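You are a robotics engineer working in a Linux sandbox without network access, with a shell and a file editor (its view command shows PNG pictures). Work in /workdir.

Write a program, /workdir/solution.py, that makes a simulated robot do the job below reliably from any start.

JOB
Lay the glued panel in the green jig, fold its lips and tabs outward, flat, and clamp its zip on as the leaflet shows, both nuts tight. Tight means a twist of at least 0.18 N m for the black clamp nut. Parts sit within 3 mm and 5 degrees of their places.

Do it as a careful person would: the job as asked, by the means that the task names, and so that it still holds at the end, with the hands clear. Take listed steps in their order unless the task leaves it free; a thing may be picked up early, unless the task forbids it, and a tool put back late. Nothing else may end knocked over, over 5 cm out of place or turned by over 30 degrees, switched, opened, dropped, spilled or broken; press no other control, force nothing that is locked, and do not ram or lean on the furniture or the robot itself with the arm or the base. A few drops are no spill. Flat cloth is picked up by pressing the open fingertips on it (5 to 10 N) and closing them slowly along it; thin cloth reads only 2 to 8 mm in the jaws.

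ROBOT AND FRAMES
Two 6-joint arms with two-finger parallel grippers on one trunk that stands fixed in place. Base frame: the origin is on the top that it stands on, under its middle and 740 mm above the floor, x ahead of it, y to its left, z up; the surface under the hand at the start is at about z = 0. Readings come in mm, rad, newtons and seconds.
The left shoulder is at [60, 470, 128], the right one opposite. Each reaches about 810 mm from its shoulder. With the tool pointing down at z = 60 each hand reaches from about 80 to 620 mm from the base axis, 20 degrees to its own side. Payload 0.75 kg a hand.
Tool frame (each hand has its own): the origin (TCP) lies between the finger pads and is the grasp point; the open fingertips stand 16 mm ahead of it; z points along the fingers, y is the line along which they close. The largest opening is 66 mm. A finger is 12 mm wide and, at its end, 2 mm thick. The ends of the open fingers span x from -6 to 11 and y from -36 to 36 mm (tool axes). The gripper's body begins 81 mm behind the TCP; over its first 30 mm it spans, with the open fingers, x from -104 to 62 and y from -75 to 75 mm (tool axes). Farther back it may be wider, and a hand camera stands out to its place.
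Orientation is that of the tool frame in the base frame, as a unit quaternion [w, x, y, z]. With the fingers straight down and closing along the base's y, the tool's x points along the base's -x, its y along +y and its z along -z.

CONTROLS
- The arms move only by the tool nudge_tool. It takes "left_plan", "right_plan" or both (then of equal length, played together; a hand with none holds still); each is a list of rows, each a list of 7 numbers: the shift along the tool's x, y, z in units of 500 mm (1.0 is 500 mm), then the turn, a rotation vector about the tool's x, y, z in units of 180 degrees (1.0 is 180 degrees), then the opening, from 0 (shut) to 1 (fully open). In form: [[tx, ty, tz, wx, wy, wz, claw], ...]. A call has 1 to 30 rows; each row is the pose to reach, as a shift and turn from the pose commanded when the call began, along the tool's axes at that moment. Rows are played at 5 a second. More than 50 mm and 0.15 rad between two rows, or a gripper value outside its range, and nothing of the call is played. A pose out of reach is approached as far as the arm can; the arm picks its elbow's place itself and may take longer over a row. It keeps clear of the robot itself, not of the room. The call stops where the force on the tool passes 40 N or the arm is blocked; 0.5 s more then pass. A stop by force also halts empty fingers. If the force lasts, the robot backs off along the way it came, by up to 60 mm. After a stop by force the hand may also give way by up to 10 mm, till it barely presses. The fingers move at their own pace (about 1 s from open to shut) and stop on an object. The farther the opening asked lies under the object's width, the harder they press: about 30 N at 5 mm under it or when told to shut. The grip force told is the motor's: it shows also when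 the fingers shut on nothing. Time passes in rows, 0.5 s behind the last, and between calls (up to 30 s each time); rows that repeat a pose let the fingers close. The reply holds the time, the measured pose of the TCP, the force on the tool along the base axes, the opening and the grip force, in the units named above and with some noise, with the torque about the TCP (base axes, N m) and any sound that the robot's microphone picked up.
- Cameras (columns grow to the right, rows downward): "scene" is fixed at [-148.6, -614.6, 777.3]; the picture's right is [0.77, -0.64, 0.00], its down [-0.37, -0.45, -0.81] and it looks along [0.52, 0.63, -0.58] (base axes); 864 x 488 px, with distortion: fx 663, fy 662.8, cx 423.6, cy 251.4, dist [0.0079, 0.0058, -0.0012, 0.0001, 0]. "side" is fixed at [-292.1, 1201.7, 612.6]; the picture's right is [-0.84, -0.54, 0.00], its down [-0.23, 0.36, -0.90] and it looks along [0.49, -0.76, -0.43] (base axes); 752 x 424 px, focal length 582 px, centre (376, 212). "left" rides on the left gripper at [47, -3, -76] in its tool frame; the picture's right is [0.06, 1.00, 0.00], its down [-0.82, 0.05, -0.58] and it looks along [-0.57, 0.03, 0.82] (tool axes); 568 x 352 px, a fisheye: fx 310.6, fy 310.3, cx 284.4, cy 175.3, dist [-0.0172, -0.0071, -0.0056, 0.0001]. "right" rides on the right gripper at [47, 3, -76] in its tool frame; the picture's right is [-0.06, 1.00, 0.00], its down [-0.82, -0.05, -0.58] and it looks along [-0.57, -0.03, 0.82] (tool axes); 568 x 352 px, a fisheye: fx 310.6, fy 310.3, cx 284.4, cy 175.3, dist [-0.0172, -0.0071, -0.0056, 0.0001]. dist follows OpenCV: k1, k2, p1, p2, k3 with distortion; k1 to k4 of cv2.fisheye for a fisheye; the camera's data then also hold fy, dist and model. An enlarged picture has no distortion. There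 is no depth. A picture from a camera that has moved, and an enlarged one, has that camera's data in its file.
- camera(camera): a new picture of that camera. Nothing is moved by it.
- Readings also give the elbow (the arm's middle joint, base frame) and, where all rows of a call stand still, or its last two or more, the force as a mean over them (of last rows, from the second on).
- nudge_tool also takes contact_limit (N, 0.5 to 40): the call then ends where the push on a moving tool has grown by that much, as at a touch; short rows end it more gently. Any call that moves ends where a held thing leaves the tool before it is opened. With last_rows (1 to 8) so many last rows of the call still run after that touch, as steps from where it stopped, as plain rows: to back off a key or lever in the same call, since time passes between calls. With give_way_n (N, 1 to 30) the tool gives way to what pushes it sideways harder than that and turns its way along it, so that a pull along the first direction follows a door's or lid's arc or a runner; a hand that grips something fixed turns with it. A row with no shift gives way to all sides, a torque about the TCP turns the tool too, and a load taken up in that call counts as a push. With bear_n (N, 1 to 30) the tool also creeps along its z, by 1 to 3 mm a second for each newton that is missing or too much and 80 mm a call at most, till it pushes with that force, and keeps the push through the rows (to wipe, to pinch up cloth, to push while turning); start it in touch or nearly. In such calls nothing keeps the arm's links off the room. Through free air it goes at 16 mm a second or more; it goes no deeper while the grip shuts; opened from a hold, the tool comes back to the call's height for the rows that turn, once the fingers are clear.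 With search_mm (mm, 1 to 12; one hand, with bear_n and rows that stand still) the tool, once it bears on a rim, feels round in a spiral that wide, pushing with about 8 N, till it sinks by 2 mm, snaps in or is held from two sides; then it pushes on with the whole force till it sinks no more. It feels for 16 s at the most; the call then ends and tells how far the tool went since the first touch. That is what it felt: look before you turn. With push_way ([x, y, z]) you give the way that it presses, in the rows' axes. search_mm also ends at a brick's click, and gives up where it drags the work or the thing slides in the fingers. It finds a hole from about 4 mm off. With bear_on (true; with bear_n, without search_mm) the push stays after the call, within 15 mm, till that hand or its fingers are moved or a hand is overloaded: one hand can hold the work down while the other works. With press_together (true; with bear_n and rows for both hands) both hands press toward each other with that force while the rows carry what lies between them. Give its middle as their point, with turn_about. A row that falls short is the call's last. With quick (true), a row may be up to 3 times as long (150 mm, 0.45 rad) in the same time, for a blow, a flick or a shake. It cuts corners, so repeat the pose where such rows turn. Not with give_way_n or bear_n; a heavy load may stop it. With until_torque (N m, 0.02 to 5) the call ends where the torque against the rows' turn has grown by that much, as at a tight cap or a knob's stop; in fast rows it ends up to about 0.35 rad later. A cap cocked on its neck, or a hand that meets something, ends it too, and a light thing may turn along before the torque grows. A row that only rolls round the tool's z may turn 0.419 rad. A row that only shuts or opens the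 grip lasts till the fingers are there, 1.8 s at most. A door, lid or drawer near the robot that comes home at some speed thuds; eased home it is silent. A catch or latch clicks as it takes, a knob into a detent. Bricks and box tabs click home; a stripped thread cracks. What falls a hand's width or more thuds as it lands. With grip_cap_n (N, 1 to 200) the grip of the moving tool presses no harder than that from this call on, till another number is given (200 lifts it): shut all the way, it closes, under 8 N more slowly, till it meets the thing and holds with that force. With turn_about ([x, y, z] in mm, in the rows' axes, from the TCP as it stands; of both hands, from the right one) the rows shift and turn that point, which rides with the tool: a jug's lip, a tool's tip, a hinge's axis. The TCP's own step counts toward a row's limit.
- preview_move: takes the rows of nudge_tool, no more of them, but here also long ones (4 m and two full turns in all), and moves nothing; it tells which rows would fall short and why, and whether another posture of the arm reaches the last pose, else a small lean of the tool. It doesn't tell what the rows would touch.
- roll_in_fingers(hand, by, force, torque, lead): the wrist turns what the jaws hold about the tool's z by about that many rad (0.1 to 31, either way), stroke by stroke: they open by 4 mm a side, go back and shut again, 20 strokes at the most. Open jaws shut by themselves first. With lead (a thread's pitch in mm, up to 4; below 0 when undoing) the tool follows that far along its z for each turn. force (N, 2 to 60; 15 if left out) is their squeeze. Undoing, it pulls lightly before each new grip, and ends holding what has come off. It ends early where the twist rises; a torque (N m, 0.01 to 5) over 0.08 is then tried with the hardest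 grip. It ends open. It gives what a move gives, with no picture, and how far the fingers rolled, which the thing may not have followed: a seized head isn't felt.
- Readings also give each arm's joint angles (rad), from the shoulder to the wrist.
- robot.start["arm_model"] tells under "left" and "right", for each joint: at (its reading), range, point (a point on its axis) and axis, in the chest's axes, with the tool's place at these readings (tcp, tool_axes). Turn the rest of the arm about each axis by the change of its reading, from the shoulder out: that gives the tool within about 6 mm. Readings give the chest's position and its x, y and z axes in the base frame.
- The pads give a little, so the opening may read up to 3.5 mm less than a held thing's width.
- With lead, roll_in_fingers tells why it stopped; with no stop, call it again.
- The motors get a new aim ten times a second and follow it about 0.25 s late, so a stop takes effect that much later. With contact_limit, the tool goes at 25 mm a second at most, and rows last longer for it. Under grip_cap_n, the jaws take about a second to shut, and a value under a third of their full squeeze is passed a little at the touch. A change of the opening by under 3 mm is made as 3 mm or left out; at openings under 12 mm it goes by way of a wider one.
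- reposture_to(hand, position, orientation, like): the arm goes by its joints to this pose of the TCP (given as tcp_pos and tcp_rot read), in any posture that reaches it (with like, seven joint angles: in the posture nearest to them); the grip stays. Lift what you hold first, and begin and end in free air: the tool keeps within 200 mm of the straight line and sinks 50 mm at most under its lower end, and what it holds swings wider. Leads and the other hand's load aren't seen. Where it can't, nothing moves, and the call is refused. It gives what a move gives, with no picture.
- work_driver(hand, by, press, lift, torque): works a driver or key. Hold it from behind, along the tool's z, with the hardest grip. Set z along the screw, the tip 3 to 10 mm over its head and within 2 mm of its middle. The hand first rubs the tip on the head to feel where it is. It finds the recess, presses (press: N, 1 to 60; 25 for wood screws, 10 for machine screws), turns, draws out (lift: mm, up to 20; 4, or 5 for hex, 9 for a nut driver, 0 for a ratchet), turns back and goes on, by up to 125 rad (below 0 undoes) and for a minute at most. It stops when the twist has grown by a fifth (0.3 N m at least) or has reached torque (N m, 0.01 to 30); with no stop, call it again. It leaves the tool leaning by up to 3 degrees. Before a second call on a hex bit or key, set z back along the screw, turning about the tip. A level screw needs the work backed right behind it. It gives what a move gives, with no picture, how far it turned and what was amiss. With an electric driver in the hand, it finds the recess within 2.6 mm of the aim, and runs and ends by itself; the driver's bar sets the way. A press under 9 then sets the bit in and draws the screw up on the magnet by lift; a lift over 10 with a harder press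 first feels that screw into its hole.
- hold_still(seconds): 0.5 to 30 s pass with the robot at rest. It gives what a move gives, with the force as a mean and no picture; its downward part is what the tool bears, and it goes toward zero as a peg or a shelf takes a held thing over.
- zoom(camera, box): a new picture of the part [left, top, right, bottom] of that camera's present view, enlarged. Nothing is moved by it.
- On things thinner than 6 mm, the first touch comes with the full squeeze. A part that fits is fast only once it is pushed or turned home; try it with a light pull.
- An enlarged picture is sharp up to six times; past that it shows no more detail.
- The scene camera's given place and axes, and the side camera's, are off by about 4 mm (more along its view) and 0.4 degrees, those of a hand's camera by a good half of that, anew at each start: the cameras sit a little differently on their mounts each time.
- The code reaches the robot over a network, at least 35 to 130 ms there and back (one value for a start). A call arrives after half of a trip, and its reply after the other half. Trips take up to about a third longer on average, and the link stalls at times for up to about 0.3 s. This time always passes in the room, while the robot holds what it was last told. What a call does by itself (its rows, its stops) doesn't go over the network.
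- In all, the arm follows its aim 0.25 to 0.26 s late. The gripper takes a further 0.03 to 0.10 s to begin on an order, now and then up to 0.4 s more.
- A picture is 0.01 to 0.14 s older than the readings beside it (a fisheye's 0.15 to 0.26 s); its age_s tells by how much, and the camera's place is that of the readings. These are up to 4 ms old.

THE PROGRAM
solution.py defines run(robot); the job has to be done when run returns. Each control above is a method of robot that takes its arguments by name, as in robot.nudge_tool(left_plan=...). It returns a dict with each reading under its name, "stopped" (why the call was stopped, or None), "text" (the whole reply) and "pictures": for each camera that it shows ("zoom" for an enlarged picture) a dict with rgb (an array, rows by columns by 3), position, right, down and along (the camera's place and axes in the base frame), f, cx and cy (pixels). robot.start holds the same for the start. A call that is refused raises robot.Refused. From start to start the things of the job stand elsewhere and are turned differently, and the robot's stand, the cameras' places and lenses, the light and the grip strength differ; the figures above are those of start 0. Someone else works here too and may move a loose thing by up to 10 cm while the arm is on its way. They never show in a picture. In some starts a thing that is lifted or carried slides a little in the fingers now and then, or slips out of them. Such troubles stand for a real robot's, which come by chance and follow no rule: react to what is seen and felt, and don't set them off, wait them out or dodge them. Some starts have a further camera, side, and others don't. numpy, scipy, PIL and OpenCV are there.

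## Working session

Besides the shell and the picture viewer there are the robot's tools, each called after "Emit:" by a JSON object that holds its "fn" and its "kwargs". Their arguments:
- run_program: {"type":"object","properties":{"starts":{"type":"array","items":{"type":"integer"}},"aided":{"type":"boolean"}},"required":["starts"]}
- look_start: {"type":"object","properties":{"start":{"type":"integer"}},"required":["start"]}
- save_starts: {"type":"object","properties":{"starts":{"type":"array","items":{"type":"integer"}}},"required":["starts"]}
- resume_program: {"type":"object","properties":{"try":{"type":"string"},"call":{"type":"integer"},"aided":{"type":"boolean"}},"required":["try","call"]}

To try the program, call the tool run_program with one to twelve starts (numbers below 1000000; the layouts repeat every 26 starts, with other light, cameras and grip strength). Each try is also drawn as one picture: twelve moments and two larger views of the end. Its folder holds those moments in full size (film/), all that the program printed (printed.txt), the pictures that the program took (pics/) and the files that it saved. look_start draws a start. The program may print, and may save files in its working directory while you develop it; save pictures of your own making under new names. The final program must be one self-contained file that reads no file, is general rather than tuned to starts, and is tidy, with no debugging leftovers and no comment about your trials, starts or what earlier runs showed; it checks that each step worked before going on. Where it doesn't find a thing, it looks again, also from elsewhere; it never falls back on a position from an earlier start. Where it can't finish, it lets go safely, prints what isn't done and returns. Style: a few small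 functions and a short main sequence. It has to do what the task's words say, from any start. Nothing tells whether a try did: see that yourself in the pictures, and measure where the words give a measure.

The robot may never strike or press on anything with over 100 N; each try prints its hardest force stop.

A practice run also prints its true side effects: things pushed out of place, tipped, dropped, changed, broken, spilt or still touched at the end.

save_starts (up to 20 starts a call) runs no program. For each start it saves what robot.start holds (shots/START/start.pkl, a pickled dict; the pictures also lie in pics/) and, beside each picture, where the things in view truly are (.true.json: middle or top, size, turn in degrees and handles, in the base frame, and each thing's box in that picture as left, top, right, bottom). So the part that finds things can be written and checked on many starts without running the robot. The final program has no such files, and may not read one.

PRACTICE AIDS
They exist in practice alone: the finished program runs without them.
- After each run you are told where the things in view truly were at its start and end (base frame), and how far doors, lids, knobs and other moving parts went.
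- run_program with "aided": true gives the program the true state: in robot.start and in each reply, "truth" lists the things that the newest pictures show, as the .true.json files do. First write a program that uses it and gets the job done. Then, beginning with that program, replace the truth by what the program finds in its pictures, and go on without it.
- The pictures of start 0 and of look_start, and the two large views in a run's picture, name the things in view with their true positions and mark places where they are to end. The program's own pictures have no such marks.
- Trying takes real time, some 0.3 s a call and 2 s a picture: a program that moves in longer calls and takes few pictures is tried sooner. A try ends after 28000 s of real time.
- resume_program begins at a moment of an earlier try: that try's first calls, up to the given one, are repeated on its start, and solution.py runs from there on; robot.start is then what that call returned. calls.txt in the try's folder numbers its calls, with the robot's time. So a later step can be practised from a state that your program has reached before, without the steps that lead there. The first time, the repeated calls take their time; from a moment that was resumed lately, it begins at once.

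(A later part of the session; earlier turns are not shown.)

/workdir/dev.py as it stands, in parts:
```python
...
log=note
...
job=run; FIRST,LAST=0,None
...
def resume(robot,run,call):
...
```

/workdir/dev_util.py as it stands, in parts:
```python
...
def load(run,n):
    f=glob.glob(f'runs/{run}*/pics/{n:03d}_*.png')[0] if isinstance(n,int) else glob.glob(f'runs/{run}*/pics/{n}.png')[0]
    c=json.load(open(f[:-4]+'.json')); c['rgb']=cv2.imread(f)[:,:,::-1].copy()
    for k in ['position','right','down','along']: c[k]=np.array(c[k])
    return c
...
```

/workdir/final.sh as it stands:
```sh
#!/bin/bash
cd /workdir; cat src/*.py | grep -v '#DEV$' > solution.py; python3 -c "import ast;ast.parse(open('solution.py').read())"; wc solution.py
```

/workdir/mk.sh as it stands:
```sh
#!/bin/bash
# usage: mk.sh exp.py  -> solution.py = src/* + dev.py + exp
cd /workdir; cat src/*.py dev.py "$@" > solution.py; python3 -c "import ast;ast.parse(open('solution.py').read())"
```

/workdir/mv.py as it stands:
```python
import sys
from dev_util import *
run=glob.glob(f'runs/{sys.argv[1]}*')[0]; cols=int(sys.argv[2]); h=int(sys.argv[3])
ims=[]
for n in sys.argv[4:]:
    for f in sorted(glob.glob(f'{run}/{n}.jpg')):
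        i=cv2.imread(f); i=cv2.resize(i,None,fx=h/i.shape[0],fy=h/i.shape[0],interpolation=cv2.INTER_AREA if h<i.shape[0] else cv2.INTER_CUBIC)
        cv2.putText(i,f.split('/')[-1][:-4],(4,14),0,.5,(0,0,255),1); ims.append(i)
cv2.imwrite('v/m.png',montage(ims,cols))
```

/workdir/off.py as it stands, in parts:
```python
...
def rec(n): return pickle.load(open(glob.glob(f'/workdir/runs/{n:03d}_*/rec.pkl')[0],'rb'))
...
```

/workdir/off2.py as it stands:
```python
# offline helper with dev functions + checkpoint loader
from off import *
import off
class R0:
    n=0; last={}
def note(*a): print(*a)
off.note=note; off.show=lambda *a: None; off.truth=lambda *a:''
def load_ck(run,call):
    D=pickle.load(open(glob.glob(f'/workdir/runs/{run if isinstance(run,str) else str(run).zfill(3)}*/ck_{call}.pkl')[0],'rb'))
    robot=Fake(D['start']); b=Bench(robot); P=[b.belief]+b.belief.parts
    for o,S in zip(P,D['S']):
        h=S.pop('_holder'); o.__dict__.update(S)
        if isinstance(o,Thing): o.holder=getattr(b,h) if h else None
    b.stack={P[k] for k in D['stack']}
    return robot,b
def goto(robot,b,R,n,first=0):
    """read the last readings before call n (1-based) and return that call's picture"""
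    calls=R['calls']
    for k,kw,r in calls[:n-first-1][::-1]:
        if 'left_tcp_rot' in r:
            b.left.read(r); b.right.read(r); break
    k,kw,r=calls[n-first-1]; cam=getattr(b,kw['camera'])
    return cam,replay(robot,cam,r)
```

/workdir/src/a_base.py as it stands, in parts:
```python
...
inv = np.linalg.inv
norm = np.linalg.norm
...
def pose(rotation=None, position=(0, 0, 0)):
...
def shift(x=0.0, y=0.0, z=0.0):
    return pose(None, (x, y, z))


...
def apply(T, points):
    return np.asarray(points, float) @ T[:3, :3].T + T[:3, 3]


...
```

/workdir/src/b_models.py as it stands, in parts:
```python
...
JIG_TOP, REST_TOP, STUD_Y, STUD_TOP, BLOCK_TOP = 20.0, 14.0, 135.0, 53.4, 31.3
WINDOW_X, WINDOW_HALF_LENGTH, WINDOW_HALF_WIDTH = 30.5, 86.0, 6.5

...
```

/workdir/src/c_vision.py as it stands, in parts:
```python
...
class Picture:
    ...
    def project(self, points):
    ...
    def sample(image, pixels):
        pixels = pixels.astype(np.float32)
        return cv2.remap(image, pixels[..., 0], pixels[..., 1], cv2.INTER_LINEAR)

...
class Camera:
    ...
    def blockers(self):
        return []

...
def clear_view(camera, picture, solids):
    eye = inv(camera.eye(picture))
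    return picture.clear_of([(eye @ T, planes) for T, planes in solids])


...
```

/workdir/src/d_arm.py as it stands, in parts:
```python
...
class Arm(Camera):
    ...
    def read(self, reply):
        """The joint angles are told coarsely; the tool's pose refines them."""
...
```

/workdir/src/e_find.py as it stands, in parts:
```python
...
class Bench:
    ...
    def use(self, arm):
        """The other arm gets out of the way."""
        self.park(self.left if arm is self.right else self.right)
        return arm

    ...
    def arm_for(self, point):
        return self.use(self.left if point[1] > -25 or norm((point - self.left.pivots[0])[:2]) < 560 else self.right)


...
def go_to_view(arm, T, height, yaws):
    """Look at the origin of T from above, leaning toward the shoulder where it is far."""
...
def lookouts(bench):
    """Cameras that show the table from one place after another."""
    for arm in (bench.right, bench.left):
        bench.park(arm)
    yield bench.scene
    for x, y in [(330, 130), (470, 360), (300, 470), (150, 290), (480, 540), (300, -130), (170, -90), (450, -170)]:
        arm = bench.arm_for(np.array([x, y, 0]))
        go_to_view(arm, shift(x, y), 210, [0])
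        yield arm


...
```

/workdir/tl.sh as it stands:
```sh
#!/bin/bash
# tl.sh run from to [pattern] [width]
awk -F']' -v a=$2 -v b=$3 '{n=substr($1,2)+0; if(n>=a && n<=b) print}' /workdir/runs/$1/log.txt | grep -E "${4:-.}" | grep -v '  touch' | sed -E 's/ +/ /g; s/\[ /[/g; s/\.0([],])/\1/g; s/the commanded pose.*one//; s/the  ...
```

View /workdir/v/m.png

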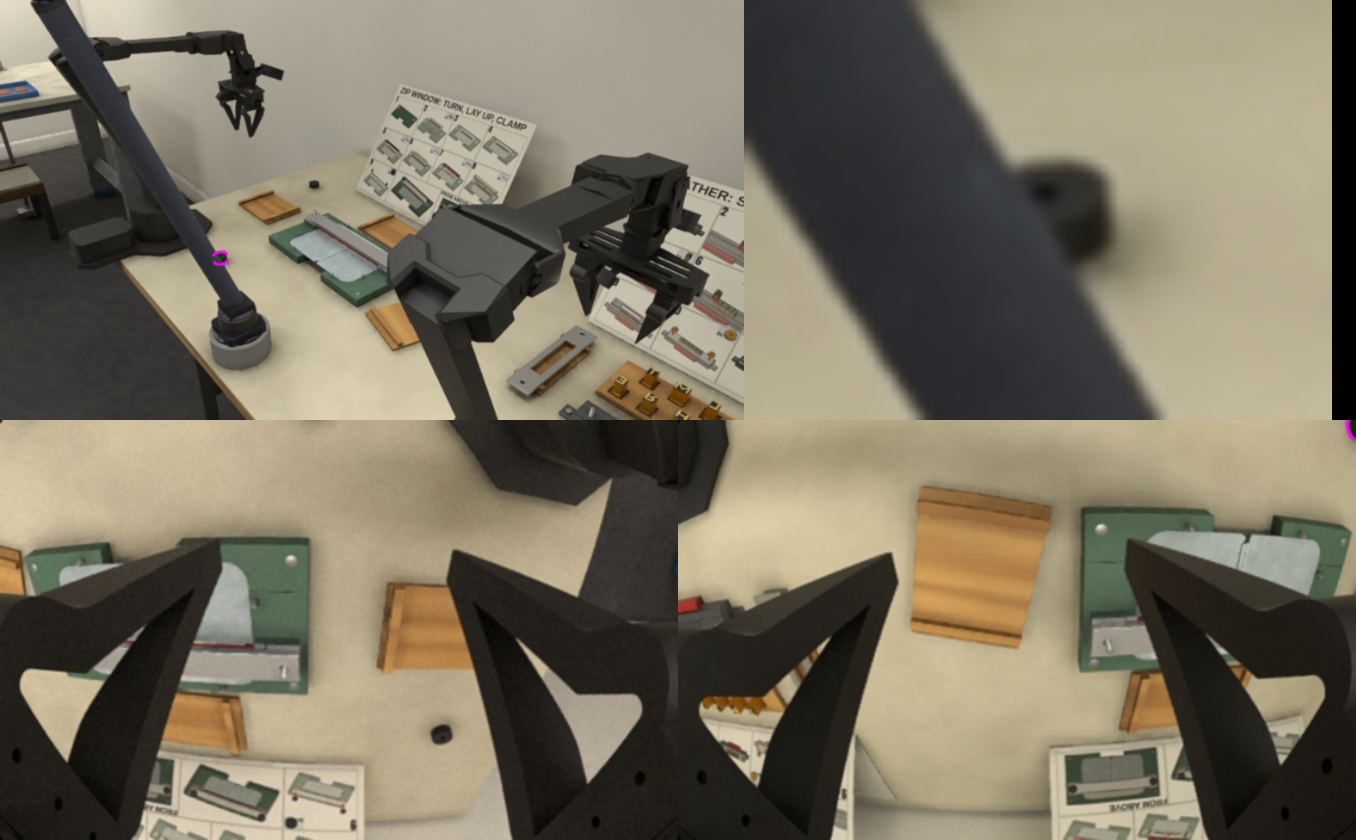

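```bash
cd /workdir; cat > t3.py <<'EOF'
from off2 import *
run='063_start113'
R=pickle.load(open(f'/workdir/runs/{run}/rec.pkl','rb'))
robot,b=load_ck(run,282)
cam,pic=goto(robot,b,R,296)
xs,ys=np.meshgrid(np.arange(0,621,10),np.arange(-330,571,10),indexing='ij')
P=np.stack([xs,ys,np.full_like(xs,7)],-1).astype(float)
zone=(np.hypot(xs,ys)>90)&~((xs<150)&(abs(ys)>360))&~((xs>530)&(ys<370))
zone&=(np.hypot(xs-60,ys-470)<640)|(np.hypot(xs-60,ys+470)<640)
clear=clear_view(cam,pic,cam.blockers())
clear=np.pad(clear,1); dist=cv2.distanceTransform((clear>.5).astype(np.uint8),cv2.DIST_L2,3)[1:-1,1:-1]
def cover(x,y,yaw,h=210):
    arm=b.left if (y>-25 or np.hypot(x-60,y-470)<560) else b.right
    got=[]
    arm.travel=lambda T,o=None: got.append(T)
    try: go_to_view(arm,shift(x,y),h,[yaw])
    except OutOfReach: return None
    T=got[0]; eye=T@b.left.on_tool
    Q=apply(inv(eye),P); px=pic.project(Q); d=norm(Q,axis=2)
    m=pic.sample(dist.astype(np.float32),px)
    return (m>16*310/d+2)&(d<470)&(Q[...,2]>0)
def draw(C,name):
    n=sum(c.astype(int) for c in C); im=np.zeros(n.shape+(3,),np.uint8)
    im[n==0]=(0,0,255); im[n==1]=(0,200,255); im[n>=2]=(0,180,0); im[~zone]//=4
    print(name,'uncovered',((n==0)&zone).sum(),'single',((n==1)&zone).sum(),'of',zone.sum())
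    return cv2.resize(im[::-1,::-1],None,fx=6,fy=6,interpolation=cv2.INTER_NEAREST)
old=[(330,130),(470,360),(300,470),(150,290),(480,540),(300,-130),(170,-90),(450,-170)]
A=draw([cover(x,y,0) for x,y in old],'old')
cands={}
for x in range(150,501,50):
  for y in range(-250,551,50):
    if np.hypot(x,y)<200 or np.hypot(x-60,abs(y)-470)<180: continue
    for yaw in (0,-45,-90,-135,45,90,135):
        c=cover(x,y,yaw)
        if c is not None: cands[x,y,yaw]=c
n=np.zeros(xs.shape,int); S=[]
def gain(c,n): return (c&zone&(n==0)).sum()*4+(c&zone&(n==1)).sum()
for k in range(10):
    key=max(cands,key=lambda k:gain(cands[k],n)); S.append(key); n+=cands[key]
for it in range(3):
  for i in range(len(S)):
    n-=cands[S[i]]; S[i]=max(cands,key=lambda k:gain(cands[k],n)); n+=cands[S[i]]
print(S)
B=draw([cands[k] for k in S],'new')
cv2.imwrite('v/m.png',np.hstack([A,B]))
EOF
time python3 t3.py
```

```text
old uncovered 1281 single 1510 of 4636
[(250, -100, -135), (250, 50, -135), (300, 350, -90), (250, -100, -45), (300, 300, 45), (300, -100, -135), (250, 100, 135), (250, 250, 90), (250, -50, 0), (350, 350, 45)]
new uncovered 49 single 1027 of 4636
real	0m4.827s
user	0m4.865s
sys	0m0.137s
```

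View /workdir/v/m.png

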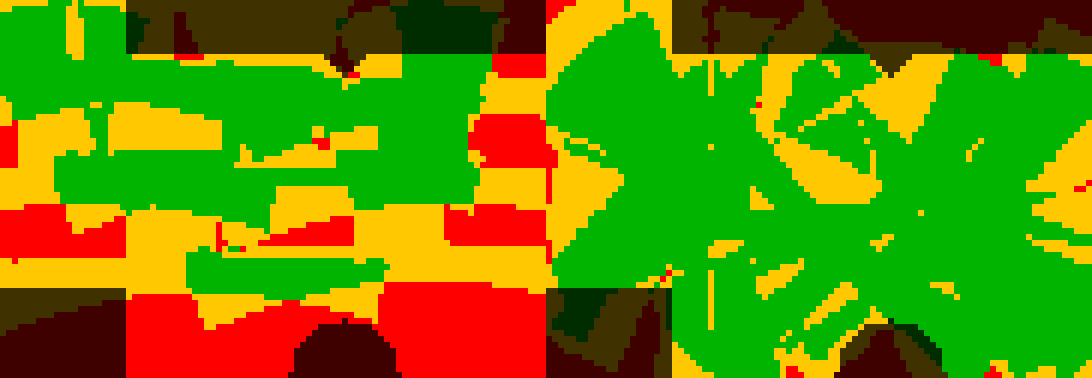

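```bash
cd /workdir; python3 - <<'EOF'
s=open('t3.py').read()
s=s[:s.index('cands={}')]
s+='''
ims=[]
for pts,yaws in [([(350,400),(260,230),(300,-110)],(0,-60,-120,60,120)),([(380,380),(260,250),(280,-100)],(0,-45,-90,-135,45,90,135)),([(400,400),(260,280),(270,50),(300,-150)],(0,-60,-120,60,120))]:
    C=[(x,y,yaw,cover(x,y,yaw)) for x,y in pts for yaw in yaws]
    print([c[:3] for c in C if c[3] is None])
    ims.append(draw([c[3] for c in C if c[3] is not None],str(pts)))
cv2.imwrite('v/m.png',np.hstack(ims))
'''
open('t3b.py','w').write(s)
EOF
python3 t3b.py
```

```text
old uncovered 1281 single 1510 of 4636
[(260, 230, 120), (300, -110, -120)]
[(350, 400), (260, 230), (300, -110)] uncovered 557 single 782 of 4636
[]
[(380, 380), (260, 250), (280, -100)] uncovered 63 single 406 of 4636
[(270, 50, 120), (300, -150, -120)]
[(400, 400), (260, 280), (270, 50), (300, -150)] uncovered 233 single 578 of 4636
```

View /workdir/v/m.png

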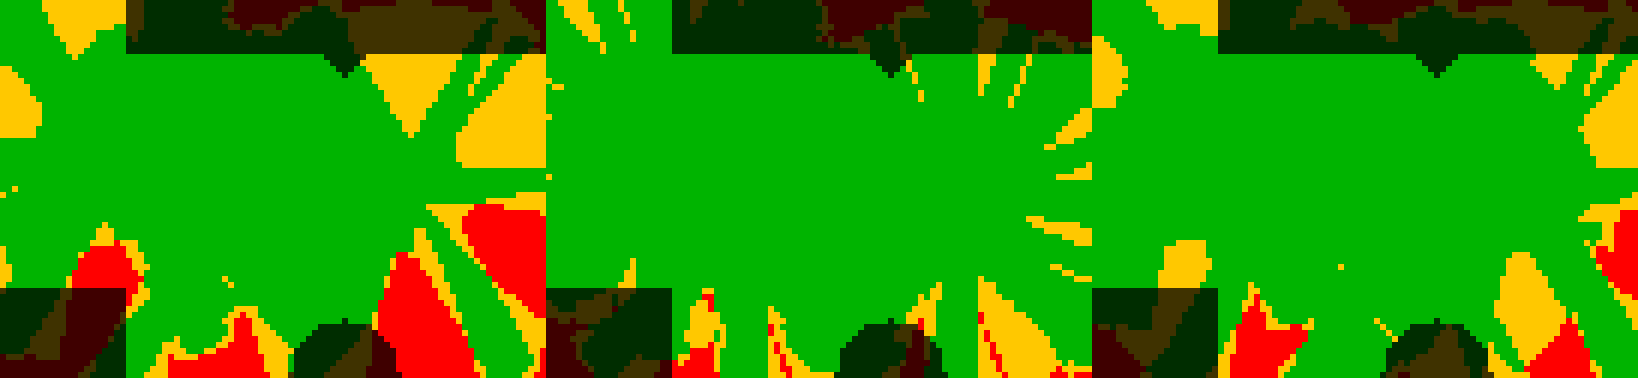

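```bash
cd /workdir; python3 - <<'EOF'
p='src/e_find.py'; s=open(p).read()
s=s.replace("""    for x, y in [(330, 130), (470, 360), (300, 470), (150, 290), (480, 540), (300, -130), (170, -90), (450, -170)]:
        arm = bench.arm_for(np.array([x, y, 0]))
        go_to_view(arm, shift(x, y), 210, [0])
        yield arm
""","""    for arm, x, y in [(bench.left, 260, 250), (bench.left, 380, 380), (bench.right, 280, -100)]:
        for yaw in (0, -45, -90, -135, 45, 90, 135):
            with suppress(OutOfReach):
                go_to_view(bench.use(arm), shift(x, y), 210, [yaw])
            yield arm
""")
open(p,'w').write(s)
EOF
cat > e14.py <<'EOF'
CASE=('063_start113',282,7,None)
FIRST,LAST=CASE[2:]
def prepare(b):
    b=resume(ROBOT,CASE[0],CASE[1])
    return b
EOF
grep -n "def resume" -A3 dev.py | head; cat e11.py; ./mk.sh e14.py; sed -n '280,284p' runs/063_start113/calls.txt
```

```text
62:def resume(robot,run,call):
63-    D=pickle.load(open(f'/workdir/runs/{run}/ck_{call}.pkl','rb')); now=robot.start; robot.start=robot.first=D['start']; robot.n=D['n']; robot.truth=D['truth']
64-    b=Bench(robot)
65-    for o,S in zip(parts(b),D['S']):
LAST=2
280 491.2 s camera
281 494.1 s nudge_tool
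282 494.1 s camera
283 497.6 s nudge_tool
284 497.6 s camera
```

```bash
cd /workdir; cat > e14.py <<'EOF'
CASE=('063_start113',282,7,None)
FIRST,LAST=CASE[2:]
def main(robot):
    global Bench
    b=resume(robot,CASE[0],CASE[1]); real=Bench
    class Bench(real):
        def __new__(cls,robot): return b
    job(robot)
EOF
./mk.sh e14.py
```

```text
(no output)
```

Emit:
{"fn": "resume_program", "kwargs": {"try": "063_start113", "call": 282, "aided": true}}

```text
start 113: the program ran to its end; ended at 799 s after 178 calls; force stops 0; side effects: none; picture: runs/064_start113/film.png
truly, at the start (base frame, mm): glued purse panel middle [311.0, 412.0, 15.0], turned -90.0 degrees; black zip middle [287.0, -105.0, 17.0], turned -15.0 degrees; white stiffener frame middle [270.0, -169.0, 15.0], turned -15.0 degrees; red press pad middle [430.0, 105.0, 17.0], turned -92.0 degrees; press bar middle [494.0, 103.0, 18.0], turned -92.0 degrees; black clamp nut middle [470.0, 441.0, 8.0], turned -74.0 degrees; black clamp nut middle [102.0, 273.0, 8.0], turned 130.0 degrees; letter e type middle [388.0, -467.0, 20.0], turned -90.0 degrees; letter r type middle [388.0, -511.0, 20.0], turned 90.0 degrees; letter t type middle [442.0, -489.0, 20.0], turned -90.0 degrees; letter m type middle [442.0, -533.0, 20.0], turned -90.0 degrees; slotted plate middle [370.0, -365.0, 17.0], turned 0.0 degrees; type board middle [415.0, -555.0, 5.0], turned -90.0 degrees; plate rest middle [370.0, -365.0, 7.0], turned -90.0 degrees; leaflet middle [609.0, -555.0, 133.0], turned -90.0 degrees; upper window lip middle [348.0, 413.0, 19.0], turned to 68.0 degrees (shut 0.0, open 110.0)
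truly, at the end (base frame, mm): glued purse panel middle [305.0, 114.0, 21.0], turned -90.0 degrees; black zip middle [335.0, 114.0, 25.0], turned -90.0 degrees; white stiffener frame middle [336.0, 114.0, 24.0], turned -90.0 degrees; red press pad middle [335.0, 114.0, 28.0], turned -90.0 degrees; press bar middle [335.0, 115.0, 36.0], turned -90.0 degrees; black clamp nut middle [336.0, -20.0, 47.0], turned -128.0 degrees; black clamp nut middle [336.0, 250.0, 47.0], turned 79.0 degrees; panel rest middle [311.0, 412.0, 7.0], turned -90.0 degrees; letter e type middle [388.0, -467.0, 20.0], turned -90.0 degrees; letter r type middle [388.0, -511.0, 20.0], turned 90.0 degrees; slotted plate middle [370.0, -365.0, 17.0], turned 0.0 degrees; plate rest middle [370.0, -365.0, 7.0], turned -90.0 degrees; letter t type middle [442.0, -489.0, 20.0], turned -90.0 degrees; letter m type middle [442.0, -533.0, 20.0], turned -90.0 degrees; type board middle [415.0, -555.0, 5.0], turned -90.0 degrees; leaflet middle [609.0, -555.0, 133.0], turned -90.0 degrees
truly, parts that move: upper window lip turns from 0 (shut) to 110 (open) degrees: 68 at the start, -0 to 68 on the way, -0 at the end; lower window lip turns from 0 (shut) to 110 (open) degrees: 68 at the start, -0 to 68 on the way, -0 at the end
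```

```bash
cd /workdir; printf '\n\n' >> /dev/null; python3 - <<'EOF'
import glob
for p in sorted(glob.glob('src/*.py')):
    s=open(p).read().strip('\n')
    open(p,'w').write(s+('\n' if p.endswith('h_main.py') else '\n\n\n'))
EOF
./final.sh; python3 -m pyflakes solution.py 2>&1 | head; python3 -m pycodestyle --max-line-length=130 solution.py 2>&1 | head; awk 'length>125' solution.py | wc -l; grep -n -E "note\(|show\(|truth|ROBOT|DEV|report|scores" solution.py; python3 - <<'EOF'
import ast,re
s=open('/workdir/solution.py').read(); t=ast.parse(s)
names=[n.name for n in ast.walk(t) if isinstance(n,(ast.FunctionDef,ast.ClassDef))]
for n in ast.walk(t):
    if isinstance(n,ast.Assign) and n.col_offset==0:
        for x in ast.walk(n.targets[0]):
            if isinstance(x,ast.Name): names.append(x.id)
print([n for n in names if len(re.findall(r'\b'+n+r'\b',s))<2])
attrs=set(re.findall(r'self\.(\w+)',s)); print([a for a in attrs if len(re.findall(r'\.'+a+r'\b',s))<2])
print(sorted([(n.end_lineno-n.lineno+1,n.name) for n in ast.walk(t) if isinstance(n,ast.FunctionDef)])[-12:], len([n for n in ast.walk(t) if isinstance(n,ast.FunctionDef)]))
EOF
```

```text
 1391  8132 64589 solution.py
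python3.13: No module named pyflakes
python3.13: No module named pycodestyle
4
['run', 'WINDOW_HALF_LENGTH', 'WINDOW_HALF_WIDTH']
['rays', 'first_spread']
[(16, '__init__'), (16, 'choose_grasp'), (16, 'fold_lips'), (18, 'send'), (19, 'locate'), (20, 'place'), (21, 'match_edges'), (23, 'pick'), (27, 'find_edges'), (27, 'fit'), (28, 'candidates'), (30, 'examine')] 148
```

```bash
cd /workdir; sed -i 's/^WINDOW_X, WINDOW_HALF_LENGTH, WINDOW_HALF_WIDTH = 30.5, 86.0, 6.5/WINDOW_X = 30.5                                       # from the middle of the panel to that of its window/' src/b_models.py; ./mk.sh e3.py; cat > tb.sh <<'EOF'
#!/bin/bash
# troubles of a run
for d in /workdir/runs/$1_*; do grep -H -E "trouble|setback|Traceback|Error" $d/log.txt | sed -E 's/.*runs\///; s/\/log.txt//; s/the commanded pose.*one//; s/ +/ /g; s/the (left|right) hand was stopped: stopped in//' | cut -c1-${2:-170}; done
EOF
chmod +x tb.sh
```

```text
(no output)
```

Emit:
{"fn": "run_program", "kwargs": {"starts": [13,14,15,16,17,18], "aided": true}}

```text
start 13: the program ran to its end; ended at 774 s after 454 calls; force stops 0; side effects: none; picture: runs/065_start13/film.png
truly, at the start (base frame, mm): glued purse panel middle [262.0, 396.0, 15.0], turned -81.0 degrees; black zip middle [360.0, -141.0, 17.0], turned -4.0 degrees; white stiffener frame middle [355.0, -207.0, 15.0], turned -4.0 degrees; red press pad middle [436.0, 108.0, 17.0], turned -91.0 degrees; press bar middle [500.0, 107.0, 18.0], turned -91.0 degrees; black clamp nut middle [382.0, 466.0, 8.0], turned -14.0 degrees; black clamp nut middle [451.0, 340.0, 8.0], turned 118.0 degrees; zip rest middle [358.0, -174.0, 7.0], turned -94.0 degrees; bar rest middle [468.0, 107.0, 7.0], turned -91.0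 degrees; second end tab middle [306.0, 315.0, 18.0], turned to 68.0 degrees (shut 0.0, open 110.0); lower window lip middle [286.0, 399.0, 19.0], turned to 68.0 degrees (shut 0.0, open 110.0); upper window lip middle [299.0, 401.0, 19.0], turned to 68.0 degrees (shut 0.0, open 110.0); panel rest middle [262.0, 396.0, 7.0], turned -81.0 degrees; leaflet middle [638.0, 122.0, 133.0], turned -88.0 degrees; slotted plate middle [370.0, -365.0, 17.0], turned 0.0 degrees; plate rest middle [370.0, -365.0, 7.0], turned -90.0 degrees
truly, at the end (base frame, mm): glued purse panel middle [305.0, 115.0, 21.0], turned -90.0 degrees; black zip middle [336.0, 115.0, 25.0], turned -90.0 degrees; white stiffener frame middle [335.0, 114.0, 24.0], turned -90.0 degrees; red press pad middle [335.0, 114.0, 28.0], turned -90.0 degrees; press bar middle [336.0, 115.0, 36.0], turned -90.0 degrees; black clamp nut middle [335.0, -20.0, 47.0], turned -126.0 degrees; black clamp nut middle [335.0, 250.0, 47.0], turned 80.0 degrees; panel rest middle [262.0, 396.0, 7.0], turned -81.0 degrees; letter e type middle [388.0, -467.0, 20.0], turned -90.0 degrees; letter r type middle [388.0, -511.0, 20.0], turned 90.0 degrees; slotted plate middle [370.0, -365.0, 17.0], turned 0.0 degrees; letter t type middle [442.0, -489.0, 20.0], turned -90.0 degrees; plate rest middle [370.0, -365.0, 7.0], turned -90.0 degrees; letter m type middle [442.0, -533.0, 20.0], turned -90.0 degrees; type board middle [415.0, -555.0, 5.0], turned -90.0 degrees; leaflet middle [609.0, -555.0, 133.0], turned -90.0 degrees
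truly, parts that move: second end tab turns from 0 (shut) to 110 (open) degrees: 68 at the start, -0 to 68 on the way, -0 at the end; lower window lip turns from 0 (shut) to 110 (open) degrees: 68 at the start, -0 to 68 on the way, -0 at the end; upper window lip turns from 0 (shut) to 110 (open) degrees: 68 at the start, -0 to 68 on the way, -0 at the end; first end tab turns from 0 (shut) to 110 (open) degrees: 68 at the start, -0 to 68 on the way, -0 at the end

start 14: the program ran to its end; ended at 865 s after 479 calls; force stops 0; side effects: none; picture: runs/065_start14/film.png
truly, at the start (base frame, mm): glued purse panel middle [236.0, 408.0, 15.0], turned -91.0 degrees; black zip middle [239.0, -131.0, 17.0], turned 7.0 degrees; white stiffener frame middle [247.0, -196.0, 15.0], turned 7.0 degrees; red press pad middle [430.0, 137.0, 17.0], turned -94.0 degrees; press bar middle [494.0, 132.0, 18.0], turned -94.0 degrees; black clamp nut middle [542.0, 424.0, 8.0], turned -76.0 degrees; black clamp nut middle [481.0, 444.0, 8.0], turned 104.0 degrees; letter e type middle [388.0, -467.0, 20.0], turned -90.0 degrees; letter r type middle [388.0, -511.0, 20.0], turned 90.0 degrees; letter t type middle [442.0, -489.0, 20.0], turned -90.0 degrees; letter m type middle [442.0, -533.0, 20.0], turned -90.0 degrees; slotted plate middle [370.0, -365.0, 17.0], turned 0.0 degrees; type board middle [415.0, -555.0, 5.0], turned -90.0 degrees; plate rest middle [370.0, -365.0, 7.0], turned -90.0 degrees; leaflet middle [609.0, -555.0, 133.0], turned -90.0 degrees; upper window lip middle [273.0, 407.0, 19.0], turned to 68.0 degrees (shut 0.0, open 110.0)
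truly, at the end (base frame, mm): glued purse panel middle [304.0, 114.0, 21.0], turned -90.0 degrees; black zip middle [336.0, 115.0, 25.0], turned -90.0 degrees; white stiffener frame middle [336.0, 114.0, 24.0], turned 90.0 degrees; red press pad middle [336.0, 114.0, 28.0], turned -90.0 degrees; press bar middle [336.0, 114.0, 36.0], turned -90.0 degrees; black clamp nut middle [335.0, -20.0, 47.0], turned 138.0 degrees; black clamp nut middle [335.0, 250.0, 47.0], turned -17.0 degrees; letter e type middle [388.0, -467.0, 20.0], turned -90.0 degrees; letter r type middle [388.0, -511.0, 20.0], turned 90.0 degrees; panel rest middle [236.0, 408.0, 7.0], turned -91.0 degrees; slotted plate middle [370.0, -365.0, 17.0], turned 0.0 degrees; plate rest middle [370.0, -365.0, 7.0], turned -90.0 degrees; letter t type middle [442.0, -489.0, 20.0], turned -90.0 degrees; letter m type middle [442.0, -533.0, 20.0], turned -90.0 degrees; type board middle [415.0, -555.0, 5.0], turned -90.0 degrees; leaflet middle [609.0, -555.0, 133.0], turned -90.0 degrees
truly, parts that move: upper window lip turns from 0 (shut) to 110 (open) degrees: 68 at the start, -0 to 68 on the way, -0 at the end; lower window lip turns from 0 (shut) to 110 (open) degrees: 68 at the start, -0 to 68 on the way, -0 at the end; second end tab turns from 0 (shut) to 110 (open) degrees: 68 at the start, -0 to 68 on the way, -0 at the end; first end tab turns from 0 (shut) to 110 (open) degrees: 68 at the start, -0 to 68 on the way, -0 at the end

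start 15: the program ran to its end; ended at 744 s after 429 calls; force stops 0; side effects: none; picture: runs/065_start15/film.png
truly, at the start (base frame, mm): glued purse panel middle [287.0, 427.0, 15.0], turned -84.0 degrees; black zip middle [263.0, -145.0, 17.0], turned 10.0 degrees; white stiffener frame middle [275.0, -210.0, 15.0], turned 10.0 degrees; red press pad middle [429.0, 95.0, 17.0], turned -88.0 degrees; press bar middle [493.0, 98.0, 18.0], turned -88.0 degrees; black clamp nut middle [403.0, 345.0, 8.0], turned -91.0 degrees; black clamp nut middle [568.0, 457.0, 8.0], turned 107.0 degrees; zip rest middle [269.0, -178.0, 7.0], turned -80.0 degrees; bar rest middle [461.0, 97.0, 7.0], turned -88.0 degrees; second end tab middle [327.0, 345.0, 18.0], turned to 68.0 degrees (shut 0.0, open 110.0); lower window lip middle [311.0, 430.0, 19.0], turned to 68.0 degrees (shut 0.0, open 110.0); upper window lip middle [324.0, 431.0, 19.0], turned to 68.0 degrees (shut 0.0, open 110.0); panel rest middle [287.0, 427.0, 7.0], turned -84.0 degrees; first end tab middle [308.0, 516.0, 18.0], turned to 68.0 degrees (shut 0.0, open 110.0); leaflet middle [645.0, 116.0, 133.0], turned -90.0 degrees; slotted plate middle [370.0, -365.0, 17.0], turned 0.0 degrees
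truly, at the end (base frame, mm): glued purse panel middle [305.0, 114.0, 21.0], turned -90.0 degrees; black zip middle [335.0, 115.0, 25.0], turned -90.0 degrees; white stiffener frame middle [335.0, 114.0, 24.0], turned 90.0 degrees; red press pad middle [335.0, 114.0, 28.0], turned -90.0 degrees; press bar middle [335.0, 116.0, 36.0], turned -90.0 degrees; black clamp nut middle [335.0, 250.0, 47.0], turned -144.0 degrees; black clamp nut middle [355.0, -148.0, 8.0], turned -93.0 degrees; panel rest middle [287.0, 427.0, 7.0], turned -84.0 degrees; letter e type middle [388.0, -467.0, 20.0], turned -90.0 degrees; letter r type middle [388.0, -511.0, 20.0], turned 90.0 degrees; slotted plate middle [370.0, -365.0, 17.0], turned 0.0 degrees; plate rest middle [370.0, -365.0, 7.0], turned -90.0 degrees; letter t type middle [442.0, -489.0, 20.0], turned -90.0 degrees; letter m type middle [442.0, -533.0, 20.0], turned -90.0 degrees; type board middle [415.0, -555.0, 5.0], turned -90.0 degrees; leaflet middle [609.0, -555.0, 133.0], turned -90.0 degrees
truly, parts that move: second end tab turns from 0 (shut) to 110 (open) degrees: 68 at the start, -0 to 68 on the way, -0 at the end; lower window lip turns from 0 (shut) to 110 (open) degrees: 68 at the start, -0 to 68 on the way, -0 at the end; upper window lip turns from 0 (shut) to 110 (open) degrees: 68 at the start, -0 to 68 on the way, -0 at the end; first end tab turns from 0 (shut) to 110 (open) degrees: 68 at the start, -0 to 68 on the way, -0 at the end
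NOT DONE tighten the right nut

start 16: the program ran to its end; ended at 796 s after 435 calls; force stops 0; side effects: none; picture: runs/065_start16/film.png
truly, at the start (base frame, mm): glued purse panel middle [328.0, 406.0, 15.0], turned -87.0 degrees; black zip middle [345.0, -126.0, 17.0], turned -16.0 degrees; white stiffener frame middle [326.0, -189.0, 15.0], turned -16.0 degrees; red press pad middle [426.0, 97.0, 17.0], turned -89.0 degrees; press bar middle [490.0, 98.0, 18.0], turned -89.0 degrees; black clamp nut middle [489.0, 318.0, 8.0], turned -174.0 degrees; black clamp nut middle [468.0, 396.0, 8.0], turned 141.0 degrees; zip rest middle [335.0, -157.0, 7.0], turned -106.0 degrees; bar rest middle [458.0, 98.0, 7.0], turned -89.0 degrees; lower window lip middle [352.0, 407.0, 19.0], turned to 68.0 degrees (shut 0.0, open 110.0); upper window lip middle [365.0, 408.0, 19.0], turned to 68.0 degrees (shut 0.0, open 110.0); panel rest middle [328.0, 406.0, 7.0], turned -87.0 degrees; first end tab middle [354.0, 494.0, 18.0], turned to 68.0 degrees (shut 0.0, open 110.0); leaflet middle [632.0, 79.0, 133.0], turned -89.0 degrees; slotted plate middle [370.0, -365.0, 17.0], turned 0.0 degrees; plate rest middle [370.0, -365.0, 7.0], turned -90.0 degrees
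truly, at the end (base frame, mm): glued purse panel middle [305.0, 114.0, 21.0], turned -90.0 degrees; black zip middle [335.0, 114.0, 25.0], turned -90.0 degrees; white stiffener frame middle [336.0, 115.0, 24.0], turned -90.0 degrees; red press pad middle [335.0, 114.0, 28.0], turned -90.0 degrees; press bar middle [336.0, 115.0, 36.0], turned -90.0 degrees; black clamp nut middle [335.0, 250.0, 47.0], turned -119.0 degrees; black clamp nut middle [336.0, -20.0, 47.0], turned -85.0 degrees; letter e type middle [388.0, -467.0, 20.0], turned -90.0 degrees; letter r type middle [388.0, -511.0, 20.0], turned 90.0 degrees; panel rest middle [328.0, 406.0, 7.0], turned -87.0 degrees; slotted plate middle [370.0, -365.0, 17.0], turned 0.0 degrees; plate rest middle [370.0, -365.0, 7.0], turned -90.0 degrees; letter t type middle [442.0, -489.0, 20.0], turned -90.0 degrees; letter m type middle [442.0, -533.0, 20.0], turned -90.0 degrees; type board middle [415.0, -555.0, 5.0], turned -90.0 degrees; leaflet middle [609.0, -555.0, 133.0], turned -90.0 degrees
truly, parts that move: lower window lip turns from 0 (shut) to 110 (open) degrees: 68 at the start, -0 to 68 on the way, -0 at the end; upper window lip turns from 0 (shut) to 110 (open) degrees: 68 at the start, -0 to 68 on the way, -0 at the end; first end tab turns from 0 (shut) to 110 (open) degrees: 68 at the start, -0 to 68 on the way, -0 at the end; second end tab turns from 0 (shut) to 110 (open) degrees: 68 at the start, -0 to 68 on the way, -0 at the end

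start 17: the program ran to its end; ended at 712 s after 403 calls; force stops 0; side effects: none; picture: runs/065_start17/film.png
truly, at the start (base frame, mm): glued purse panel middle [251.0, 453.0, 15.0], turned -88.0 degrees; black zip middle [413.0, -71.0, 17.0], turned -13.0 degrees; white stiffener frame middle [398.0, -136.0, 15.0], turned -13.0 degrees; red press pad middle [438.0, 165.0, 17.0], turned -90.0 degrees; press bar middle [502.0, 165.0, 18.0], turned -90.0 degrees; black clamp nut middle [430.0, 356.0, 8.0], turned -73.0 degrees; black clamp nut middle [382.0, 415.0, 8.0], turned -16.0 degrees; letter r type middle [388.0, -461.0, 20.0], turned 90.0 degrees; letter m type middle [442.0, -483.0, 20.0], turned -90.0 degrees; letter e type middle [388.0, -417.0, 20.0], turned -90.0 degrees; letter t type middle [442.0, -439.0, 20.0], turned -90.0 degrees; type board middle [415.0, -505.0, 5.0], turned -90.0 degrees; leaflet middle [609.0, -505.0, 133.0], turned -90.0 degrees; slotted plate middle [370.0, -315.0, 17.0], turned 0.0 degrees; plate rest middle [370.0, -315.0, 7.0], turned -90.0 degrees; lower window lip middle [275.0, 453.0, 19.0], turned to 68.0 degrees (shut 0.0, open 110.0)
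truly, at the end (base frame, mm): glued purse panel middle [304.0, 164.0, 21.0], turned -90.0 degrees; black zip middle [335.0, 165.0, 25.0], turned -90.0 degrees; white stiffener frame middle [335.0, 165.0, 24.0], turned -90.0 degrees; red press pad middle [335.0, 164.0, 28.0], turned -90.0 degrees; press bar middle [335.0, 165.0, 36.0], turned -90.0 degrees; black clamp nut middle [336.0, 30.0, 47.0], turned 179.0 degrees; black clamp nut middle [336.0, 300.0, 47.0], turned -122.0 degrees; panel rest middle [251.0, 453.0, 7.0], turned -88.0 degrees; letter r type middle [388.0, -461.0, 20.0], turned 90.0 degrees; letter e type middle [388.0, -417.0, 20.0], turned -90.0 degrees; type board middle [415.0, -505.0, 5.0], turned -90.0 degrees; letter m type middle [442.0, -483.0, 20.0], turned -90.0 degrees; letter t type middle [442.0, -439.0, 20.0], turned -90.0 degrees; slotted plate middle [370.0, -315.0, 17.0], turned 0.0 degrees; plate rest middle [370.0, -315.0, 7.0], turned -90.0 degrees; leaflet middle [609.0, -505.0, 133.0], turned -90.0 degrees
truly, parts that move: lower window lip turns from 0 (shut) to 110 (open) degrees: 68 at the start, -0 to 68 on the way, -0 at the end; upper window lip turns from 0 (shut) to 110 (open) degrees: 68 at the start, -0 to 68 on the way, -0 at the end; second end tab turns from 0 (shut) to 110 (open) degrees: 68 at the start, -0 to 68 on the way, 0 at the end; first end tab turns from 0 (shut) to 110 (open) degrees: 68 at the start, -0 to 68 on the way, -0 at the end

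start 18: the program ran to its end; ended at 814 s after 461 calls; force stops 0; side effects: none; picture: runs/065_start18/film.png
truly, at the start (base frame, mm): glued purse panel middle [343.0, 412.0, 15.0], turned -91.0 degrees; black zip middle [360.0, -105.0, 17.0], turned -3.0 degrees; white stiffener frame middle [357.0, -170.0, 15.0], turned -3.0 degrees; red press pad middle [433.0, 105.0, 17.0], turned -87.0 degrees; press bar middle [497.0, 109.0, 18.0], turned -87.0 degrees; black clamp nut middle [462.0, 460.0, 8.0], turned -143.0 degrees; black clamp nut middle [513.0, 479.0, 8.0], turned 178.0 degrees; letter e type middle [388.0, -467.0, 20.0], turned -90.0 degrees; letter r type middle [388.0, -511.0, 20.0], turned 90.0 degrees; letter t type middle [442.0, -489.0, 20.0], turned -90.0 degrees; letter m type middle [442.0, -533.0, 20.0], turned -90.0 degrees; slotted plate middle [370.0, -365.0, 17.0], turned 0.0 degrees; type board middle [415.0, -555.0, 5.0], turned -90.0 degrees; plate rest middle [370.0, -365.0, 7.0], turned -90.0 degrees; lower window lip middle [367.0, 412.0, 19.0], turned to 68.0 degrees (shut 0.0, open 110.0); upper window lip middle [380.0, 412.0, 19.0], turned to 68.0 degrees (shut 0.0, open 110.0)
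truly, at the end (base frame, mm): glued purse panel middle [306.0, 114.0, 21.0], turned -90.0 degrees; black zip middle [336.0, 114.0, 25.0], turned -90.0 degrees; white stiffener frame middle [336.0, 115.0, 24.0], turned -90.0 degrees; red press pad middle [335.0, 114.0, 28.0], turned -90.0 degrees; press bar middle [336.0, 115.0, 36.0], turned -90.0 degrees; black clamp nut middle [335.0, -20.0, 47.0], turned 142.0 degrees; black clamp nut middle [335.0, 250.0, 47.0], turned 89.0 degrees; letter e type middle [388.0, -467.0, 20.0], turned -90.0 degrees; letter r type middle [388.0, -511.0, 20.0], turned 90.0 degrees; panel rest middle [343.0, 412.0, 7.0], turned -91.0 degrees; slotted plate middle [370.0, -365.0, 17.0], turned 0.0 degrees; plate rest middle [370.0, -365.0, 7.0], turned -90.0 degrees; letter t type middle [442.0, -489.0, 20.0], turned -90.0 degrees; letter m type middle [442.0, -533.0, 20.0], turned -90.0 degrees; type board middle [415.0, -555.0, 5.0], turned -90.0 degrees; leaflet middle [609.0, -555.0, 133.0], turned -90.0 degrees
truly, parts that move: lower window lip turns from 0 (shut) to 110 (open) degrees: 68 at the start, -0 to 68 on the way, -0 at the end; upper window lip turns from 0 (shut) to 110 (open) degrees: 68 at the start, 0.1 to 68 on the way, 0.1 at the end; second end tab turns from 0 (shut) to 110 (open) degrees: 68 at the start, -0 to 68 on the way, -0 at the end; first end tab turns from 0 (shut) to 110 (open) degrees: 68 at the start, -0 to 68 on the way, -0 at the end
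```

```bash
cd /workdir; ./tb.sh 065; ./tl.sh 065_start15 385 430 '' 200; ls runs/065_start15 | grep -E "^(39|40|41)"
```

```text
065_start14:[40] trouble  row 7 (left hand): the held thing left the tool; 22.0 TRUE [239.0, 406.0, 15.0] y-91.0 t0 [14.0, 15.0]
065_start14:[314] trouble the nut is no longer where it was 40.8 TRUE [542.0, 424.0, 8.0] y-76.0 t0 [0.0, 15.0]
065_start15:[406] setback there is no nut on the stud
065_start15:[416] setback there is no nut on the stud
065_start15:[423] setback there is no nut on the stud
065_start18:[97] setback the lips and tabs don't all lie flat
[386] jig 2.3 90/90 e37/37 s-0.03
[386] in hand True 1.5 10/12 e10/12 s-0.06 [-3.55 0.36 20.59 121.86 121.85 10.94] in jig [5.83 -138.2 68.55 -1.1 -1.55 149.77] TRUE [340, -26, 81] y81.0 t1 [73, 89]
[394] jig 2.2 84/84 e33/33 s-0.05
[394] in hand True 0.1 9/12 e9/12 s-0.02 [-3.98 0.37 21.21 121.75 121.72 11.01] in jig [-1.04 -133.4 54.03 0.06 -1.02 149.83] TRUE [334, -21, 67] y81.0 t1 [59, 75]
[400] over stud [0.64 -139.84 47.4 -1. 1.88 149.67] [2.6 -1.4 -0.9] TRUE [335, -27, 62] y82.0 t5 [52, 71]
[401] checkpoint put on the right nut
[406] setback there is no nut on the stud
[416] setback there is no nut on the stud
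[423] setback there is no nut on the stud
[429] FINISH ['tighten the right nut']
394_inhand_nut.jpg
```

```bash
cd /workdir; awk -F']' '{n=substr($1,2)+0; if(n>=366 && n<=401) print}' runs/065_start15/log.txt | sed -E 's/ +/ /g; s/\[ /[/g; s/\.0([],])/\1/g' | cut -c1-190; python3 mv.py 065_start15 2 420 '3[789]*nut*'; sed -n '386,401p' runs/065_start15/calls.txt | tr '\n' ';'
```

```text
[367] checkpoint tighten the left nut
[369] jig 0.0 0/0 e0/0 s0.00
[369] recognise nut left 0.0 24/24 e12/12 s0.02 True [577.47 451.62 0.66 -0. -0. 0. ]
[369] grasp nut 90 10 1.8635689932625363
[371] pregrasp 3.8 21/24 e11/12 s0.35 [576.61 452.73 0.12 -0. 0. 180. ]
[376] touch 3.5 2.8 [1.1 -0.7 4.2]
[377] touch 7.0 7.4 [-9.1 -0.7 1.1]
[378] touch 10.5 9.4 [-14.6 -0.1 1.1]
[379] touch 14.0 13.5 [1.9 0.6 5.1]
[380] touch 17.5 16.0 [-12.1 -0.2 0.7]
[381] touch 21.0 19.0 [-15. -0.3 2. ]
[382] down [1.4 -1.95 -0.41 0.46 0.06 0.44] [5.8 0.1 -0.5] tips 2.653900818526896
[383] grip 25.3 16.2 TRUE [570, 457, 9] y110.0 t0 [2, 17]
[384] lifted 25.3 TRUE [570, 458, 27] y110.0 t0 [19, 34]
[386] jig 2.3 90/90 e37/37 s-0.03
[386] in hand True 1.5 10/12 e10/12 s-0.06 [-3.55 0.36 20.59 121.86 121.85 10.94] in jig [5.83 -138.2 68.55 -1.1 -1.55 149.77] TRUE [340, -26, 81] y81.0 t1 [73, 89]
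[394] jig 2.2 84/84 e33/33 s-0.05
[394] in hand True 0.1 9/12 e9/12 s-0.02 [-3.98 0.37 21.21 121.75 121.72 11.01] in jig [-1.04 -133.4 54.03 0.06 -1.02 149.83] TRUE [334, -21, 67] y81.0 t1 [59, 75]
[395] touch 3.5 5.8 [4.3 -7.6 4.8]
[396] touch 7.0 4.4 [-10. 15.5 -2.3]
[397] touch 10.5 6.0 [1.1 -2.2 7.1]
[398] touch 14.0 7.5 [-5. 6.3 6.5]
[399] touch 16.2 8.2 [-2.7 2.8 8.2]
[400] over stud [0.64 -139.84 47.4 -1. 1.88 149.67] [2.6 -1.4 -0.9] TRUE [335, -27, 62] y82.0 t5 [52, 71]
[401] checkpoint put on the right nut
386 675.4 s camera;387 677.3 s nudge_tool;388 678.8 s nudge_tool;389 680.1 s nudge_tool;390 681.5 s nudge_tool;391 682.8 s nudge_tool;392 684.2 s nudge_tool;393 685.6 s nudge_tool;394 685.6 s camera;395 686.7 s nudge_tool;396 687.4 s nudge_tool;397 688.8 s nudge_tool;398 690.4 s nudge_tool;399 691.9 s nudge_tool;400 692.7 s nudge_tool;401 694.2 s nudge_tool;
```

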